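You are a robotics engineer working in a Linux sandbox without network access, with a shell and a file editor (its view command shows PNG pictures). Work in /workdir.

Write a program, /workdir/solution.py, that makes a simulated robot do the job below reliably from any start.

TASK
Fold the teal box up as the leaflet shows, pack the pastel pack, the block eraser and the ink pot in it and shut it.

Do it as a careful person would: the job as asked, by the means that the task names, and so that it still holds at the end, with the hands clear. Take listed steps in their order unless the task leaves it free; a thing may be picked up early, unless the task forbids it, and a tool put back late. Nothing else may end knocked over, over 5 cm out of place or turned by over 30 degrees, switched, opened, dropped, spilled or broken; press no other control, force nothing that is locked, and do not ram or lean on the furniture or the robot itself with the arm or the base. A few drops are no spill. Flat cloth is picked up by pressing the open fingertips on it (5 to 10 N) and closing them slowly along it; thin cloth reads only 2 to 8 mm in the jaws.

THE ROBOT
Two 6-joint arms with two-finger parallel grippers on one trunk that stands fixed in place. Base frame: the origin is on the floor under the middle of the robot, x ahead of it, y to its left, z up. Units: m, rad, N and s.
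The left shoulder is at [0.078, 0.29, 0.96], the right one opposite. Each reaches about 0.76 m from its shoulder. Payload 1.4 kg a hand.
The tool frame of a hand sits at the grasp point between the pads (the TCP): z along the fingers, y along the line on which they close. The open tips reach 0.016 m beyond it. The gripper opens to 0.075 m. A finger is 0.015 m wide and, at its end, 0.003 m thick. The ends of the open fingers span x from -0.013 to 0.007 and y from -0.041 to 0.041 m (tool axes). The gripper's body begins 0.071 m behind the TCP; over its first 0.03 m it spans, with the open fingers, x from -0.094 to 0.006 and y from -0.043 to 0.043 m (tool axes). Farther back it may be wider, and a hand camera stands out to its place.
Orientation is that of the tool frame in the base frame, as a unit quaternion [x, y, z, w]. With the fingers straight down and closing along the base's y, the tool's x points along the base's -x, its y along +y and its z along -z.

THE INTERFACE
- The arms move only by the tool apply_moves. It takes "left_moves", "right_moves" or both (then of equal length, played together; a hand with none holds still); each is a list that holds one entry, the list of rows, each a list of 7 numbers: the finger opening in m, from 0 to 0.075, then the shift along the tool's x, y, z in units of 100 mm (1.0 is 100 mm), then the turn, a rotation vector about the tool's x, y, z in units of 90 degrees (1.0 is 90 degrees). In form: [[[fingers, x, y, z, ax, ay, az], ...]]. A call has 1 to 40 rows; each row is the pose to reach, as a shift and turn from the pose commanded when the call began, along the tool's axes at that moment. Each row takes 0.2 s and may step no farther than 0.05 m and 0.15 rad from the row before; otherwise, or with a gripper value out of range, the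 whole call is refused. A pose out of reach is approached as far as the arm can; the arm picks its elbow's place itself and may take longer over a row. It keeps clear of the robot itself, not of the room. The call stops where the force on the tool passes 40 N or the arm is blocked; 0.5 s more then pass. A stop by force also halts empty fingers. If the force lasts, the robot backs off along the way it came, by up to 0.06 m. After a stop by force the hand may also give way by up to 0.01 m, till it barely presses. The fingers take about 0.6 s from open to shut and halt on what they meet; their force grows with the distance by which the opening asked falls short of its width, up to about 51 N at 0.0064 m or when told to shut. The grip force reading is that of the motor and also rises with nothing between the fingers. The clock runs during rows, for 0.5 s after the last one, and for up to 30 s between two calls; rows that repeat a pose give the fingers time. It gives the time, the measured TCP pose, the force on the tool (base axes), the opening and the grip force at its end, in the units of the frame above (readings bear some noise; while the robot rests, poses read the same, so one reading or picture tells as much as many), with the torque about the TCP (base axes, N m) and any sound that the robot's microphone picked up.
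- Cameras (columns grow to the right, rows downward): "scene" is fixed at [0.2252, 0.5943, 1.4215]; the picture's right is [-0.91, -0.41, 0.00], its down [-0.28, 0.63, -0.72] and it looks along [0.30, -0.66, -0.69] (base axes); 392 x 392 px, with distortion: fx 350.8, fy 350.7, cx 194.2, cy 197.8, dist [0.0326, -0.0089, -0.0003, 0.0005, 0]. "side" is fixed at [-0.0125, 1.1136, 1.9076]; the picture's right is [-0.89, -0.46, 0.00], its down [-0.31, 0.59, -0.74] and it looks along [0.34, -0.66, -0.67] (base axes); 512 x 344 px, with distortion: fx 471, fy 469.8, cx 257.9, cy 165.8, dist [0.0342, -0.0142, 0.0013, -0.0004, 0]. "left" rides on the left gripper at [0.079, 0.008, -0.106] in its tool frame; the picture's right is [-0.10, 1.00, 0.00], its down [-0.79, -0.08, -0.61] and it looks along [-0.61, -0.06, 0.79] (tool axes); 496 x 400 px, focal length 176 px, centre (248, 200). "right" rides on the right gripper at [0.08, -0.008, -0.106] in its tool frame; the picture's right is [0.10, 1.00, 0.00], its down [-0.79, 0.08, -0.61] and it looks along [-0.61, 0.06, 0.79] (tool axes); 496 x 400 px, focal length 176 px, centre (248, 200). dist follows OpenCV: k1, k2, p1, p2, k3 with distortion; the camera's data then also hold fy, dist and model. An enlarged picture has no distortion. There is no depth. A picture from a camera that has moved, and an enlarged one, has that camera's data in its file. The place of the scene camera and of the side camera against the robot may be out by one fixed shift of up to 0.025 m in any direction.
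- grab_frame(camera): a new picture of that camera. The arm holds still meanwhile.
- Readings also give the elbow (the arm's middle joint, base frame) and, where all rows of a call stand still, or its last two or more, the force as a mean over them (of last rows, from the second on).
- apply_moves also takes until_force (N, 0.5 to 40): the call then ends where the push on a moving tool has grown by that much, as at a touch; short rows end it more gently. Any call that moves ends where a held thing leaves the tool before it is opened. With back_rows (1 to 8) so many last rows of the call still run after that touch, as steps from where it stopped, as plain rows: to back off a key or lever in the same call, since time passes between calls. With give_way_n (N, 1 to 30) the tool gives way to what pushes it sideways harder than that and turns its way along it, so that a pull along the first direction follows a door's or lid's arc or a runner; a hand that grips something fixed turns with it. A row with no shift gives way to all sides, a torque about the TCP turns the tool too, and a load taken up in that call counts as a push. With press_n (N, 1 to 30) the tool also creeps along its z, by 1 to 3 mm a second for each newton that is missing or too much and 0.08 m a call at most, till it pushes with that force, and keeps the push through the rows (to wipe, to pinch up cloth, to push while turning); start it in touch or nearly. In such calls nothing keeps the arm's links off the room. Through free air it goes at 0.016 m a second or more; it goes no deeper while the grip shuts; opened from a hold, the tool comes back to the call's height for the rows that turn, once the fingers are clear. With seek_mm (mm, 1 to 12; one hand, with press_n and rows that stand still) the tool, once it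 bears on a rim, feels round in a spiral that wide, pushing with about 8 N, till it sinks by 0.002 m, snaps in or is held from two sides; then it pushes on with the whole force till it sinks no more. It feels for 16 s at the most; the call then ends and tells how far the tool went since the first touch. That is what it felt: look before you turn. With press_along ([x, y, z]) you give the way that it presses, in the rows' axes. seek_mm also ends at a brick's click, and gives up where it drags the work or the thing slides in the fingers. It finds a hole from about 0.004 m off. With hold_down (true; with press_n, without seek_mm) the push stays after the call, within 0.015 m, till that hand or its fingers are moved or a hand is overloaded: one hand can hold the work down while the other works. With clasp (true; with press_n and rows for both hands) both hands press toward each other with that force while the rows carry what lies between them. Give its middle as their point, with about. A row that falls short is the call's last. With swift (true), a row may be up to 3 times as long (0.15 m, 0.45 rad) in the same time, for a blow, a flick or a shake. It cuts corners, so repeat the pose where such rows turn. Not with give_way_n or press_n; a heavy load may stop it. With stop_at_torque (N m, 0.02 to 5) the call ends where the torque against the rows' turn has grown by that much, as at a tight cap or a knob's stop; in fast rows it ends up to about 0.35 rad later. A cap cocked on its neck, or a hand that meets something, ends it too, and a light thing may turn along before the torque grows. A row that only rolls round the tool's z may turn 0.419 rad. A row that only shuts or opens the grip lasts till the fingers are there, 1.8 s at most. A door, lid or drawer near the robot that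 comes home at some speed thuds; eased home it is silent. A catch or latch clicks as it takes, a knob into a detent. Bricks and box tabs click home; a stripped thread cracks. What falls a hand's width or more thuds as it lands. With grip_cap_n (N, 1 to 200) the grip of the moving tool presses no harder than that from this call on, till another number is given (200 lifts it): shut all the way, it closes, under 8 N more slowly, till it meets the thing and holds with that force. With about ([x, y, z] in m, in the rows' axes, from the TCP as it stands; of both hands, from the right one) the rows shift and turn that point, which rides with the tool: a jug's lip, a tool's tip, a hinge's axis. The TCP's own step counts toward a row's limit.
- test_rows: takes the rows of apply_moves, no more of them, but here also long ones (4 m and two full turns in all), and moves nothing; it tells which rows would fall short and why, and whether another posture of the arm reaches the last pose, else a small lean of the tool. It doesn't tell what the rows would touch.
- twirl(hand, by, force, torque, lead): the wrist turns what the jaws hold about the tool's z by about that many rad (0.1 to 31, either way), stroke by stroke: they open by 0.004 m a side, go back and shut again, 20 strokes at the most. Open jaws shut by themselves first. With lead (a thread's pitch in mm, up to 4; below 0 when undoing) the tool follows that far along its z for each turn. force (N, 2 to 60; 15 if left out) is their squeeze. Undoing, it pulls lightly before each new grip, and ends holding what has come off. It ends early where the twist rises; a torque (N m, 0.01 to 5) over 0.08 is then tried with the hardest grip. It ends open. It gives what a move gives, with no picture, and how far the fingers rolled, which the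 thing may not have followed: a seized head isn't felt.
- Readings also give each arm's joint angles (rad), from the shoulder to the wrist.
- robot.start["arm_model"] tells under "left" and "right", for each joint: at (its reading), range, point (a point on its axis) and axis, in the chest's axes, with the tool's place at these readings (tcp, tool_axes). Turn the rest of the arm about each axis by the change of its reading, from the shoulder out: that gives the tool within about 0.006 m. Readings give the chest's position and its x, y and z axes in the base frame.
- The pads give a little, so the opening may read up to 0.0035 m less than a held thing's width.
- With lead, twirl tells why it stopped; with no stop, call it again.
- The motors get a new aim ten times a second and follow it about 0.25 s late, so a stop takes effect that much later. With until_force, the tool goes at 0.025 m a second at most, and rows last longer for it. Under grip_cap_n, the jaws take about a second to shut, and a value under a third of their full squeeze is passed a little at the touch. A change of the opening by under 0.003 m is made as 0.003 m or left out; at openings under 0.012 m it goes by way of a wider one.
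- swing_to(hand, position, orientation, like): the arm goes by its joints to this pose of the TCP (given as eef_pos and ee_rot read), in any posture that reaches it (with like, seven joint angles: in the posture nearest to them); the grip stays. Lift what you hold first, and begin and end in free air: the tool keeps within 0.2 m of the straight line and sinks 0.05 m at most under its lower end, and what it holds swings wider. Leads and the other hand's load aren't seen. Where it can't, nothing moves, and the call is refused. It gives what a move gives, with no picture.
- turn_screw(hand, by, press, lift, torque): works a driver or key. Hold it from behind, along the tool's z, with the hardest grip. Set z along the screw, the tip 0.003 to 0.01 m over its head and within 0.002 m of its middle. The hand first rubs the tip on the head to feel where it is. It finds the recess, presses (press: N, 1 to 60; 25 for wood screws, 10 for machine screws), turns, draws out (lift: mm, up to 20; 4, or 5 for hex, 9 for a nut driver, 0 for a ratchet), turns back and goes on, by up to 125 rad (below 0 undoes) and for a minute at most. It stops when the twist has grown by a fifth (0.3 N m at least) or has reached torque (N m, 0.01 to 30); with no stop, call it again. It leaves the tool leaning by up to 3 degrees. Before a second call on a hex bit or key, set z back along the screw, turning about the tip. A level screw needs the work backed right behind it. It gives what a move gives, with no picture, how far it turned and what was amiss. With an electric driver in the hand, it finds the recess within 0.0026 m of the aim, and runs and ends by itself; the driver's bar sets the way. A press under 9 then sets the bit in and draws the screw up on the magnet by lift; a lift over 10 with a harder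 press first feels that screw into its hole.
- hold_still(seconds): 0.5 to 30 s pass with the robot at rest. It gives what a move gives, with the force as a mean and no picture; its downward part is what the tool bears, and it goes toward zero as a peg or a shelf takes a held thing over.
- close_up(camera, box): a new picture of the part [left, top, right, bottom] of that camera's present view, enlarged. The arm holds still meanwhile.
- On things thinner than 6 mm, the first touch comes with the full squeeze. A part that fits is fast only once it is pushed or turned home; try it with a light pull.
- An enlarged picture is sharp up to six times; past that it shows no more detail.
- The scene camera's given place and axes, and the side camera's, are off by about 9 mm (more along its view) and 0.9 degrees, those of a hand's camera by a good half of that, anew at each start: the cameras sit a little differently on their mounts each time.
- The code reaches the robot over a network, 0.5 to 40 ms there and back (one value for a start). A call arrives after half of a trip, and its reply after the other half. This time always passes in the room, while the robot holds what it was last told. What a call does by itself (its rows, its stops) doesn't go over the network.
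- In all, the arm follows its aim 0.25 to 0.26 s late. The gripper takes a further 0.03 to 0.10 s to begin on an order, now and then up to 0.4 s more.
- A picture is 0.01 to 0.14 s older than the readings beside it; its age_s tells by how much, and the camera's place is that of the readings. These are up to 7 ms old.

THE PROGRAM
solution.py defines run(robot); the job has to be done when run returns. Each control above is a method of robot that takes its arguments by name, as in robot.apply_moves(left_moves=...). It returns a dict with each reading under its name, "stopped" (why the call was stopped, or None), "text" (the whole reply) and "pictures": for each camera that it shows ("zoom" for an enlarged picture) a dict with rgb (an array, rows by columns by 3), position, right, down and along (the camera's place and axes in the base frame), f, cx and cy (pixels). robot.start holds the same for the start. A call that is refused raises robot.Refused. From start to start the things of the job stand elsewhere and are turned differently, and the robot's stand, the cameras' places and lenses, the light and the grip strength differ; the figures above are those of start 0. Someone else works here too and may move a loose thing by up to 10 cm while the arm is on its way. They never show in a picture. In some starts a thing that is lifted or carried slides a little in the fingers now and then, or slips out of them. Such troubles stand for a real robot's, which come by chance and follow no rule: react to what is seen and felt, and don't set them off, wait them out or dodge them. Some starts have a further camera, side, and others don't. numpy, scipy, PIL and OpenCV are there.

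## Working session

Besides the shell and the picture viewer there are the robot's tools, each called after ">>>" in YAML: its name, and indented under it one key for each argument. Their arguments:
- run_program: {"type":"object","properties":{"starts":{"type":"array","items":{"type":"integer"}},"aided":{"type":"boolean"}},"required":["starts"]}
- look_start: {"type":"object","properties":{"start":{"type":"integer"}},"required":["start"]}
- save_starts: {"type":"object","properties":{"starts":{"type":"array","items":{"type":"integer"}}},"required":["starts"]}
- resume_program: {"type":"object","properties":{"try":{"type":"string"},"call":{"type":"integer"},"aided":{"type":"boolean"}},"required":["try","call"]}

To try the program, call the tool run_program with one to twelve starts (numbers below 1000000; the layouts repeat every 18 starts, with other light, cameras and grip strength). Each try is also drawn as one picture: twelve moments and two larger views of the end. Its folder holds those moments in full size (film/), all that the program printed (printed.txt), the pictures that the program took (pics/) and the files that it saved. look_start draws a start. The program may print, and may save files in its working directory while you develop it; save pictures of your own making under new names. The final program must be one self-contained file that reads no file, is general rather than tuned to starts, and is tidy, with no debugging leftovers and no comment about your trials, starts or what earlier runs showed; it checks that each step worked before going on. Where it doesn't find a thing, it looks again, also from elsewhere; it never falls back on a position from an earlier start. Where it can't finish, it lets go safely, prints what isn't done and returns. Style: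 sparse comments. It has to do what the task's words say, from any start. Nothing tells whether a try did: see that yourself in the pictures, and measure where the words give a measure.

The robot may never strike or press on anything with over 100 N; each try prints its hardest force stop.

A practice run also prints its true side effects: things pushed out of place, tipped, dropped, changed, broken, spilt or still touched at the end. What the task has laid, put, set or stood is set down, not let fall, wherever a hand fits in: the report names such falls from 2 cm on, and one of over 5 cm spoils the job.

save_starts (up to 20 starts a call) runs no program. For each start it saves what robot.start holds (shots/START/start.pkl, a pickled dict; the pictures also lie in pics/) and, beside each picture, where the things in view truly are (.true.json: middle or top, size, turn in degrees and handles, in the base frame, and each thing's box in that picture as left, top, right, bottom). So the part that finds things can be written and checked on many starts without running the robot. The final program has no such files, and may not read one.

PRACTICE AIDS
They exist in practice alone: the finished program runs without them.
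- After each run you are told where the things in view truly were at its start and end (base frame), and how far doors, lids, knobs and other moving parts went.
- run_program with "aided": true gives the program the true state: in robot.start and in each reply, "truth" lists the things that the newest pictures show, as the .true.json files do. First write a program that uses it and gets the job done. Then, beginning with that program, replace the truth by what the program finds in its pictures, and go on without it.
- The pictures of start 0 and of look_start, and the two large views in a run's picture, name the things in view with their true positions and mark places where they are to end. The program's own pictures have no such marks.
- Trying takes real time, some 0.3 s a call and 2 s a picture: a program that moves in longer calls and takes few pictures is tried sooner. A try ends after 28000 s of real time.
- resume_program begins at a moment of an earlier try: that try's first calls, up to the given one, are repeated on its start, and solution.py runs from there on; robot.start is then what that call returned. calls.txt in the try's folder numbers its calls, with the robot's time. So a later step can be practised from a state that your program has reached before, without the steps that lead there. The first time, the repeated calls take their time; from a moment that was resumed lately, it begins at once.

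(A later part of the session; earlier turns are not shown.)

```bash
cd /workdir; ls; cat dev/lg.sh; ls runs 2>/dev/null | tail -5; wc -l src/*.py
```

```text
dev
pics
runs
shots
solution.py
src
start0
tmp
#!/bin/bash
# lg.sh run start [from-mark] : terse log
f=/workdir/runs/$1_start$2/log.txt
if [ -n "$3" ]; then sed -n "/^MARK $3/,\$p" $f; else cat $f; fi | grep -v -E '^[0-9]+ look [lr] [0-9]+ (0\.[789][0-9]|1\.00) \| $' | grep -v -E '^(lift|0 spot)' | sed -E "s/ (top|inner) 89\([0-9]+\)//g" | grep -v -E "^[0-9]+ look [lr] [0-9]+ (0\.[789][0-9]|1\.00)( [LR]BE [0-9]+\([0-9]+\))* \| $" | cut -c1-${W:-190}
068_start76
068_start77
068_start78
068_start81
068_start94
    70 src/a_math.py
   285 src/b_model.py
   304 src/c_arm.py
   319 src/d_cell.py
   915 src/e_job.py
    18 src/f_run.py
    88 src/h_dev.py
  1999 total
```

```bash
cd /workdir; cat src/e_job.py | sed -n 1,480p
```

```text
# ---------------------------------------------------------------- the job

ROLL = ['front', 'top', 'inner']
LOCKED = ROLL + [side + part for side in SIDES.values() for part in ('side', 'front ear')]
# The lid's fold at which its flap hangs clear above the front wall.
AJAR = 64
# The middle of the crease, the panel's width, and how far to bend it so that it stays about upright.
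PANELS = dict(side=(0, 0.1015, 0.0435, 131), wing=(0.162, 0.097, 0.0345, 155))


def first(plans):
    for plan in plans:
        return plan
    raise Trouble('no hand reaches')


def outward(step, low, high):
    return sorted(range(low, high + 1, step), key=abs)


def reared(degrees):
    """Tips the flat blank about its front edge."""
    R, edge = turn(V, -degrees), -0.157 * U
    return frame(R, edge - R @ edge)


class Hinge:
    """Places round a crease, by angle from the flat panel and radius."""

    def __init__(self, pivot, axis, out):
        self.pivot, self.axis, self.out = pivot, axis, out

    def radial(self, angle):
        return turn(self.axis, angle) @ self.out

    def at(self, angle, radius):
        return self.pivot + radius * self.radial(angle)

    def polar(self, p):
        arm = p - self.pivot
        return wrap(bearing(arm @ self.out, arm @ self.radial(90)) - 90) + 90, norm(np.cross(arm, self.axis))


class Job(Cell):

    def begin(self):
        """Finds the fingertips, the blank and what lies round it; looks from other places if need be."""
        self.anchor(self.hands[-1], self.hands[-1].parked())
        for hand in self.hands.values():
            self.calibrate(hand)
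        for x, y in (0.3, 0.15), (0.35, 0.17), (0.3, 0.24), (0.4, 0.14):
            for hand in self.hands.values():
                self.anchor(hand, hand.overhead(x, hand.side * y))
            views = {hand: self.picture(hand.name) for hand in self.hands.values()}
            if any(self.search(hand, view) for hand, view in views.items()):
                break
        else:
            raise Trouble('the blank was not found')
        fit = self.fit(self.hands[-1], views[self.hands[-1]])
        if fit['share'] > 0.5:
            self.accept(fit)
        self.chart(views)
        for hand, thing in itertools.product(views, self.things):
            self.spot(hand, views[hand], thing)
        for hand in views:
            self.anchor(hand, hand.parked())

    def let_go(self):
        """Sets down what a hand holds and takes both hands away."""
        hands = sorted(self.hands.values(), key=lambda hand: norm(hand.push))
        for hand in hands:
            with suppress(Trouble):
                if hand.adrift:
                    self.anchor(hand, hand.q)
                elif norm(hand.at - hand.goal[0]) > 0.015:
                    hand.go(dict(EASE, q=hand.q))
        for hand in hands:
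            if hand.grip is not None and hand.opening > 0.024:
                with suppress(Trouble):
                    hand.go(*hand.toward(hand.goal[0] * [1, 1, 0] + 0.004 * UP, 0.006), until_force=12)
            if norm(hand.aim - hand.parked()) > 0.3:
                self.withdraw(hand, hand.opening + 0.01, 0.03)
                hand.park()

    def survey(self):
        """Finds the box anew from high above."""
        self.let_go()
        for name in self.leeway.keys() - self.unsure.keys():
            self.expect(name, self.angle(name), max(0, self.angle(name) - 25), self.angle(name) + 10)
        for s, x, y in (1, 0.3, 0.15), (-1, 0.32, -0.05), (1, 0.4, 0.2):
            hand = self.hands[s]
            hand.go(dict(q=hand.overhead(x, y), gap=0.075))
            found = self.search(hand, self.picture(hand.name))
            hand.park()
            if found:
                return
        raise Trouble('the box was not found')

    def achieve(self, what, done, step, tries=10):
        """Repeats a step until the box shows that it worked."""
        self.setbacks, lost = 0, False
        for self.attempt in range(tries + 1):
            try:
                if lost:
                    self.survey()
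                lost = False
                if done():
                    return
                if self.attempt < tries:
                    step()
            except (Trouble, np.linalg.LinAlgError) as trouble:
                print(f'Setback while trying to {what}: {trouble}.')
                say('!! %s: %s' % (what, trouble))  #D
                self.setbacks, lost = self.setbacks + 1, True
        raise Trouble('could not ' + what)

    def angle(self, name):
        return self.angles.get(name, 0)

    @property
    def ahead(self):
        """1 where the lid points away from the robot, else -1."""
        return 1 if np.cos(self.state[3]) > 0 else -1

    @property
    def middle(self):
        """Where along a side to work: at its middle, unless that is too near the robot."""
        return self.ahead * np.clip(0.31 - self.state[0], 0, 0.035)

    def facing(self, pitch=0, yaw=0):
        """Fingers down and square to the box, then rolled by yaw and tipped away from the robot by pitch."""
        return turn(V, -pitch * self.ahead) @ turn(UP, yaw + 90 * (1 - self.ahead)) @ DOWN

    def hold(self, hand, spot, away, push, yaw=0, pitches=outward(5, -15, 45)):
        """Presses the box down at a spot with shut fingertips, leaning out of the other hand's way."""
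        if norm(hand.push - push) < 1 and norm(hand.at - spot) < 0.015:
            return
        self.hands[-hand.side].park()
        hand.finger = 0
        options = (turn(np.cross(UP, away), 22) @ self.facing(pitch, yaw) for pitch in pitches)
        R = first(R for R in options if hand.reaches([(spot + 0.025 * UP, R), (spot, R)], margin=0.2))
        hand.go(*hand.route(spot + 0.025 * UP, R, 0))
        hand.settle(0.003)
        self.look(hand)
        hand.go(dict(p=spot, R=R, pace=0.012), dict(push=push * UP), dict(push=push))
        say('hold', hand)  #D
        if norm(hand.at - spot) > 0.02:
            raise Trouble('the box gave way under the hand')

    def pry(self, hand, hinge, thrust):
        """Bears on a flat panel's edge and lifts it by friction, a few degrees at a time."""
        (angle, edge), force = hinge.polar(hand.at), 3
        to = angle
        for _ in range(12):
            to, before, e = max(to, angle + 11), angle, hinge.radial(angle + 3)
            hand.go(dict(p=hinge.at(to, edge), push=force * np.cross(hinge.axis, e) - thrust * e, rows=3))
            angle, radius = hinge.polar(hand.at)
            D.trace.append('%.0f/%.0f/%.0f' % (angle, (radius - edge) * 1e3, D.ang.get(D.name, 0)))  #D
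            if abs(radius - edge) > 0.005 or angle > 42:
                return
            force += 1.2 * (angle < before + 4)

    def sweep(self, hand, hinge, radius, course, force):
        """Leads a fingertip round a hinge through these angles, against a panel's face."""
        for to in course:
            for _ in range(4):
                bias, start = hand.catch_up(), hinge.polar(hand.goal[0])[0]
                hand.go(*(dict(p=hinge.at(a, radius), bias=bias, push=force * np.cross(hinge.axis, hinge.radial(a)))
                          for a in np.linspace(start, to, int(abs(to - start) / 4) + 2)[1:]))
                if hinge.polar(hand.at)[0] > to - (2 if to == course[-1] else 7):
                    break

    def fold_up(self, s, part):
        """Lifts a flat side or wing by its edge; once it stands off the table, gets under it and bends it well over."""
        name, out = SIDES[s] + part, s * V
        worker, holder = self.hands[s * self.ahead], self.hands[-s * self.ahead]
        (u, v, width, last), now = PANELS[part], self.angle(name)
        u = u or self.middle
        hinge, radius = Hinge(vec(u, s * v, HALF), s * U, out), width - 0.0105
        thrust = 11.5 if now >= 7 else 15.5 + self.attempt % 4
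        if part == 'wing' and name in self.deepest and now > 60:
            last = min(self.deepest[name] + 3 + max(0, 90 - now), last + 13)
        self.hold(holder, vec(u, -s * 0.045, 2 * HALF), -out, (thrust - 6.5) * out - 21 * UP)
        worker.finger = worker.side
        places = [hinge.at(*place) for place in ((0, 0.06), (45, 0.085), (150, 0.035), (90, 0.06))]
        options = (turn(hinge.axis, -10 if now < 7 else -20) @ self.facing(pitch, worker.side * np.clip(pitch, -5, 5))
                   for pitch in outward(3, -15, 48))
        R = first(R for R in options if worker.reaches([(p, R) for p in places], 0.04, 0.2))
        log('lift', name, 'pitch %.0f' % np.degrees(np.arcsin(R[0, 2])))  #D
        if now < 7:
            edge = hinge.at(0, width) - HALF * UP
            worker.go(*worker.route(edge + 0.01 * out + 0.02 * UP, R, 0.04, worker.side))
            worker.settle()
            self.look(worker)
            self.expect(name, 12, 0, 110)
            worker.go(dict(p=edge + 0.008 * out, R=R, pace=0.01), dict(push=-5 * UP, rows=2),
                      dict(p=edge - 0.004 * out, pace=0.004), dict(push=-5 * UP - thrust * out, rows=3),
                      dict(push=-thrust * out))
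            say('edge', worker); D.name, D.trace = name, []  #D
            self.pry(worker, hinge, thrust)
            log('pry', *D.trace)  #D
            worker.go(dict(push=ZERO), dict(EASE, p=edge + 0.007 * out + 0.055 * UP, pace=0.01))
        else:
            start = max(0, now - 35)
            self.expect(name, 0.6 * last, 0, 115)
            worker.go(*worker.route(hinge.at(0, width + 0.016) + 0.04 * UP, R, 0.04, worker.side),
                      dict(p=hinge.at(start, width + 0.013), push=-2 * UP * (start == 0), pace=0.015),
                      dict(p=hinge.at(start, radius + 0.003), pace=0.006), dict(push=-2.5 * out))
            self.sweep(worker, hinge, radius, [a for a in (35, 75, 110, last - 6, last) if a > start + 15], 2.5)
            say('over', worker)  #D
            self.deepest[name] = last
            self.call('hold_still', seconds=12)
            worker.go(EASE, dict(p=hinge.at(70, 0.06), pace=0.01))
        self.look(holder)
        if now >= 7 and abs(self.angle(name) - 0.6 * last) > 7:
            self.expect(name, 0.6 * last, 0, 115)
            self.look(worker)

    def grasp(self, name, spot, along, flip, tilt, angles):
        """The pose of fingertips that reach along a panel to a spot on it, one on each face."""
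        T = self.blank.frames({**self.angles, **angles})[name]
        y, z = flip * T[:3, 2], T[:3, :3] @ along
        return apply(T, spot), np.c_[np.cross(y, z), y, z] @ turn(V, tilt)

    def straddle(self, hand, pose, gap, depth=0.035):
        """Brings the open fingers over a panel's edge. pose() gives their place from the newest estimate."""
        hand.go(*hand.route(*backed(pose(), depth), gap))
        hand.settle()
        self.look(hand)
        hand.go(*trail([backed(pose(), depth), pose()], pace=0.012))
        hand.settle()

    def withdraw(self, hand, gap=0.025, depth=0.04):
        hand.go(*hand.release(gap), *hand.toward(backed(hand.goal, depth)[0], 0.015), grip_cap_n=200)

    def carry(self, hand, s, u, places, angles=None):
        """Takes the box by a side and slides it through places: x, y, yaw, and how far it rears up on its front edge."""
        name = SIDES[s] + 'side'

        def pose(flip, tilt):
            return self.grasp(name, vec(u, s * 0.127, 0), -s * V, flip, tilt, angles or {})

        def course(p, R):
            for x, y, yaw, rear in places:
                T = np.linalg.inv(self.box()) @ self.box(vec(x, y, self.state[2] + 0.002, np.radians(yaw))) @ reared(rear)
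                yield apply(T, p), T[:3, :3] @ R

        self.hands[-hand.side].park()
        hand.finger = 0
        way = first((flip, tilt) for tilt in outward(6, -36, 30) for flip in SIDES if hand.reaches(
            [backed(pose(flip, tilt)), pose(flip, tilt), *course(*pose(flip, tilt))], margin=0.11))
        self.straddle(hand, lambda: pose(*way), 0.04)
        hand.go(dict(gap=0.003, grip=0, rows=5))
        if hand.opening < 0.001:
            raise Trouble(f'the {name} was missed')
        p, R, _ = hand.place(hand.q, 0)
        hand.go(*trail(course(p, R), pace=0.015))
        hand.settle()
        say('carried', hand)  #D
        T = self.box() @ frame(*hand.place(hand.q, 0)[1::-1]) @ np.linalg.inv(frame(R, p))
        self.state[[0, 1, 3]] = *T[:2, 3], np.radians(bearing(*T[:2, 0]))
        self.unsettle(0.005, 2)
        if name in self.leeway:
            self.expect(name, self.angle(name), 55, 100)
        self.withdraw(hand)
        self.look(hand)

    def finger_room(self, s, part):
        u, v, width, _ = PANELS[part]
        return lattice(u + self.ahead * vec(-0.01, 0.015, 0.04), [s * (v + width + 0.022)], [0])

    def choose_place(self, x, y, yaw, front, wanted=None, rear=0):
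        """A place near this one where the box and the wanted points have room, and how much worse its present one is.
        The table has to bear the box from front on."""
        cloud = apply(reared(rear), self.blank.cloud(self.angles)[::5])
        cloud = cloud[cloud[:, 2] < 0.06]

        def cost(place):
            T = self.mapped(vec(*place[:2], self.state[2], np.radians(place[2])))
            lack = max(0, 0.012 - self.room(apply(T, cloud)).min()) + max(0, self.edge - T[0, 3] - front)
            lack += 0 if wanted is None else max(0, 0.012 - self.room(apply(T, wanted), 0.025).min())
            lack += 0.3 * max(0, 0.04 - self.clearance(apply(T, cloud)).min())
            return abs(place - vec(x, y, yaw)) @ vec(1, 0.3, 0.0025) + 4 * (place[1] - y) ** 2 + 3 * lack

        best = min(lattice(x + np.arange(-5, 10) / 100, np.arange(2, 20) / 100, yaw + vec(0, -6, 6)), key=cost)
        return best, cost(vec(*self.state[:2], yaw + wrap(np.degrees(self.state[3]) - yaw))) - cost(best)

    def berth(self, x, y, front, wanted=None, yaw=None):
        """Slides the box by a side to where the next step goes well."""
        x, yaw = x + (0, 0.008, -0.01)[self.setbacks % 3], yaw or 87 * (1 - self.ahead)
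        for _ in range(2):
            place, gain = self.choose_place(x, y, yaw, front, wanted)
            if gain < (0.012 if self.setbacks else 0.02):
                return
            log('berth', mm(place[:2]), place[2], 'gain %.3f' % gain)  #D
            s = self.ahead if self.angle(SIDES[self.ahead] + 'side') > 60 else -self.ahead
            self.carry(self.hands[s * self.ahead], s, self.middle, [(*place, 0)])

    def turn_round(self):
        """Rears the box up on its front edge and swings the lid away from the robot, over the things to be packed."""
        self.berth(0.41, 0.11, -0.03, yaw=207)
        start, last = np.degrees(self.state[3]) % 360, self.choose_place(0.34, 0.11, 360, -0.03)[0]
        swing = [(*self.choose_place(np.interp(yaw, (225, 265, 320), (0.405, 0.36, last[0])), 0.11, yaw, -0.03, rear=13)[0], 13)
                 for yaw in range(345, int(start) + 10, -15)]
        log('swing', *(mm(p[:2]) + '/%d' % p[2] for p in swing[::-1]), mm(last[:2]))  #D
        places = [(*self.state[:2], start, 5), *swing[::-1], (*last, 11), (*last, 0)]
        self.carry(self.hands[1], 1, 0.04, places, {'left side': 97})

    def fold_ear(self, s, e):
        """One stroke: takes an ear loosely between the fingers and rolls it in."""
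        side, name = SIDES[s] + 'side', SIDES[s] + ('front ear' if e < 0 else 'back ear')
        worker, now = self.hands[s * self.ahead], self.angle(name)
        self.hold(self.hands[-s * self.ahead], vec(-0.01, -s * 0.045, 2 * HALF), -s * V, -20 * UP)
        worker.finger = 0

        def pose(angle, slope, flip, tilt):
            depth = 0.126 - 0.004 * (angle - now) / 150
            spot = vec(e * (0.09 if flip * s * e < 0 else 0.097), s * depth, 0)
            return self.grasp(name, spot, -s * V, flip, tilt, {side: slope, name: angle})

        def start(course, way):
            return pose(now, self.angles[side], *way[1:])[0], pose(course[0], *way)[1]

        def plans():
            for last, tilt in itertools.product((150, 125, 100, 75, 55), (0, -12, 12, -24, 24)):
                for lead, flip in itertools.product((0, 20, 40), SIDES):
                    course, way = np.linspace(now + lead, last, 7), (80, flip, tilt)
                    poses = [backed(start(course, way)), start(course, way)] + [pose(a, *way) for a in course]
                    if last >= min(now * 1.8 + 15, 150) and worker.reaches(poses, margin=0.14):
                        yield course, way

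        course, way = first(plans())
        log('plan', name, ints(course[[0, -1]]), way)  #D
        self.straddle(worker, lambda: start(course, way), 0.036)
        self.expect(name, 0.57 * course[-1], 0, 120)
        self.expect(side, 79, 60, 95)
        self.unsettle(0.003, 2)
        worker.go(*trail([pose(course[0], *way)], gap=0.0045, rows=5), *trail((pose(a, *way) for a in course[1:]), pace=0.008))
        say('rolled', worker)  #D
        self.call('hold_still', seconds=8 if course[-1] > 140 else 1)
        back = np.linspace(course[-1], max(course[0], self.angles[name]), 4)[1:]
        worker.go(*trail((pose(a, *way) for a in back), pace=0.01))
        self.withdraw(worker, 0.02)
        self.look(worker)

    def rock(self):
        """Breaks the front crease: tips the box by a side so that the table bends it."""
        hinge = -0.064 * U

        def pose(s, tilt, angle=0, slide=0):
            p, R = self.grasp(SIDES[s] + 'side', vec(-0.012, s * 0.121, 0), -s * V, -s, tilt, {})
            tip = turn(V, -angle)
            return hinge + tip @ (p - hinge) + (slide * U + 0.003 * UP) * angle / 60, tip @ R

        def plans():
            for last, s, slide, tilt in itertools.product((62, 54, 46), (-1, 1), (0.03, 0.06, 0.09, 0.12), (8, 0)):
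                hand, course = self.hands[s], np.linspace(0, last, 6)
                hand.finger = 0
                if hand.reaches([backed(pose(s, tilt))] + [pose(s, tilt, a, slide) for a in course], margin=0.14):
                    yield hand, (s, tilt), course, slide

        self.let_go()
        hand, way, course, slide = first(plans())
        log('plan rock', way, course[-1], slide)  #D
        self.straddle(hand, lambda: pose(*way), 0.03)
        hand.go(dict(gap=0.003, grip=0, rows=3))
        stops = trail((pose(*way, a, slide) for a in course), pace=0.01)
        self.expect('front', 0.45 * course[-1], 0, 60)
        self.unsettle(0.005, 2)
        hand.go(*stops[1:])
        say('rocked', hand)  #D
        self.call('hold_still', seconds=5)
        hand.go(*stops[-2::-1])
        self.withdraw(hand)
        self.look(hand)

    def clamp(self):
        """Holds the box by its right side, which then stands upright as a stop for the front wall."""
        hand, push = self.hands[-1], 2.5 * V - 15 * UP

        def pose(tilt):
            return self.grasp('right side', vec(0.012, -0.121, 0), V, 1, tilt, {'right side': 90})

        if norm(hand.push - push) > 1:
            self.hands[1].park()
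            hand.finger = 0
            tilt = first(t for t in (0, -10, -20) if hand.reaches([backed(pose(t)), pose(t)], margin=0.14))
            self.straddle(hand, lambda: pose(tilt), 0.045)
            hand.go(dict(gap=0.003, grip=0, rows=4), dict(push=push))
            self.angles['right side'], self.leeway['right side'] = 90, 6
            self.unsettle(0.003, 1)
            say('clamp', hand)  #D
            if norm(hand.at - hand.goal[0]) > 0.012 or hand.opening < 0.001:
                raise Trouble('the side was missed')

    def shove(self, hand, points, force, slack=0.004, **more):
        """Leads the working point along a path against a force, and leans harder while it trails."""
        path = np.array([hand.goal[0], *points])
        ways = np.diff(path, axis=0) / (norm(np.diff(path, axis=0))[:, None] + 1e-9)
        bias = hand.catch_up(gain=0.5)
        hand.go(*(dict(p=p, push=force * way, bias=bias, pace=0.008, **more) for p, way in zip(points, ways)))
        for _ in range(3):
            say('  shove', hand) if D.verbose else 0  #D
            if (path[-1] - hand.at) @ ways[-1] < slack:
                return True
            if norm(path[-1] - hand.at) > 0.022:
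                raise Trouble('the hand is held back')
            hand.go(dict(bias=hand.catch_up(), push=hand.push + ways[-1]))
        return (path[-1] - hand.at) @ ways[-1] < 2 * slack

    def rim(self, **angles):
        """Where a finger bears on the inner wall's outer face."""
        return apply(self.blank.frames({**self.angles, **angles})['inner'], vec(-0.146, 0.06, -HALF))

    def front_axes(self, lean):
        return turn(V, lean) @ turn(U, -16) @ self.facing(0, -90)

    def push_front(self, finger, gap):
        """Gets one finger of the left hand before the slanting front wall and pushes it upright."""
        hand, blade = self.hands[1], 0.004 * (finger > 0)
        self.clamp()
        out, hand.finger = turn(V, max(0, sum(map(self.angle, ROLL)) - 90)) @ -U, finger
        R = first(R for R in map(self.front_axes, range(0, 37, 4)) if hand.reaches([(self.rim() + 0.018 * out, R)], gap))
        log('plan front', '%.0f' % np.degrees(np.arcsin(R[0, 2])))  #D
        hand.go(*hand.route(self.rim() + 0.018 * out + 0.03 * UP, R, gap, finger))
        hand.settle()
        self.look(hand)
        path = [self.rim(front=a) + blade * out for a in np.linspace(self.angle('front'), 90, 6)]
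        self.expect('front', 50, 0, 95)
        hand.go(dict(p=path[0] + 0.016 * out, R=R, pace=0.012), dict(p=path[0] + 0.006 * out, pace=0.006))
        self.shove(hand, path[1:3], 2.5)
        self.shove(hand, path[3:], 2.5, R=self.front_axes(0))

    def raise_front(self):
        hand = self.hands[1]
        self.push_front(-1, 0.06)
        self.call('hold_still', seconds=4)
        hand.go(dict(EASE, p=self.rim(front=55), pace=0.01), dict(p=self.rim(front=55) + 0.03 * UP, pace=0.01))
        self.look(hand)

    def gather_front(self):
        """Rights a front wall that has sprung back half rolled, with the near finger; the far one ends above the roll."""
        def face(angle, off=0):
            return apply(self.blank.frames({'front': angle})['front'], vec(-0.09, 0.06, -HALF - off))

        hand, R = self.hands[1], self.front_axes(-28)
        self.clamp()
        hand.go(*hand.route(face(self.angle('front'), 0.035) + 0.04 * UP, R, 0.075, -1))
        hand.settle()
        self.look(hand)
        now = self.angle('front')
        self.expect('front', 50, 0, 95)
        hand.go(dict(p=face(now, 0.022) + 0.01 * UP, R=R, pace=0.012), dict(p=face(now, 0.006), pace=0.006))
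        self.shove(hand, [face(angle) for angle in np.linspace(now, 88, 4)[1:]], 3.5)
        hand.go(dict(gap=0.04, rows=5))
        say('gathered', hand)  #D
        hand.finger = 1

    def roll_front(self):
        """Rolls the inner wall over the ears with the far finger and pinches it shut, low down so that it slides."""
        hand = self.hands[1]
        if self.angle('top') + self.angle('inner') > 80:
            self.gather_front()
            stages = [(90, 22, 7, 0.04)]
        else:
            self.push_front(1, 0)
            stages = [(15, 10, 6, 0), (45, 8, 5, 0.04), (80, 8, 4, 0.065), (90, 22, 8, 0.06)]
            stages = [stage for stage in stages if sum(stage[:2]) > self.angle('top') + self.angle('inner')]
        self.expect('top', 50, 0, 60)
        self.expect('inner', 55, 0, 68)
        for top, inner, force, gap in stages + [(90, 45, 7, 0.036)]:
            self.shove(hand, [self.rim(front=90, top=top, inner=inner) - 0.003 * U], force, gap=gap)
            say('roll %d %d' % (top, inner), hand) if D.verbose else 0  #D
        if hand.at[2] > 0.034:
            raise Trouble('the inner wall does not go down')
        hand.go(dict(EASE, p=vec(-0.041, 0.06, 0.012), R=self.front_axes(0), gap=0.028, pace=0.004, push=-2 * UP))
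        for _ in range(3):
            say('low', hand)  #D
            hand.go(dict(EASE, p=vec(-0.047, 0.06, 0.007), gap=0.02, grip=None, pace=0.004),
                    dict(p=vec(-0.056, 0.06, 0.008), gap=0.0094, grip=0, rows=4), dict(rows=4))
```

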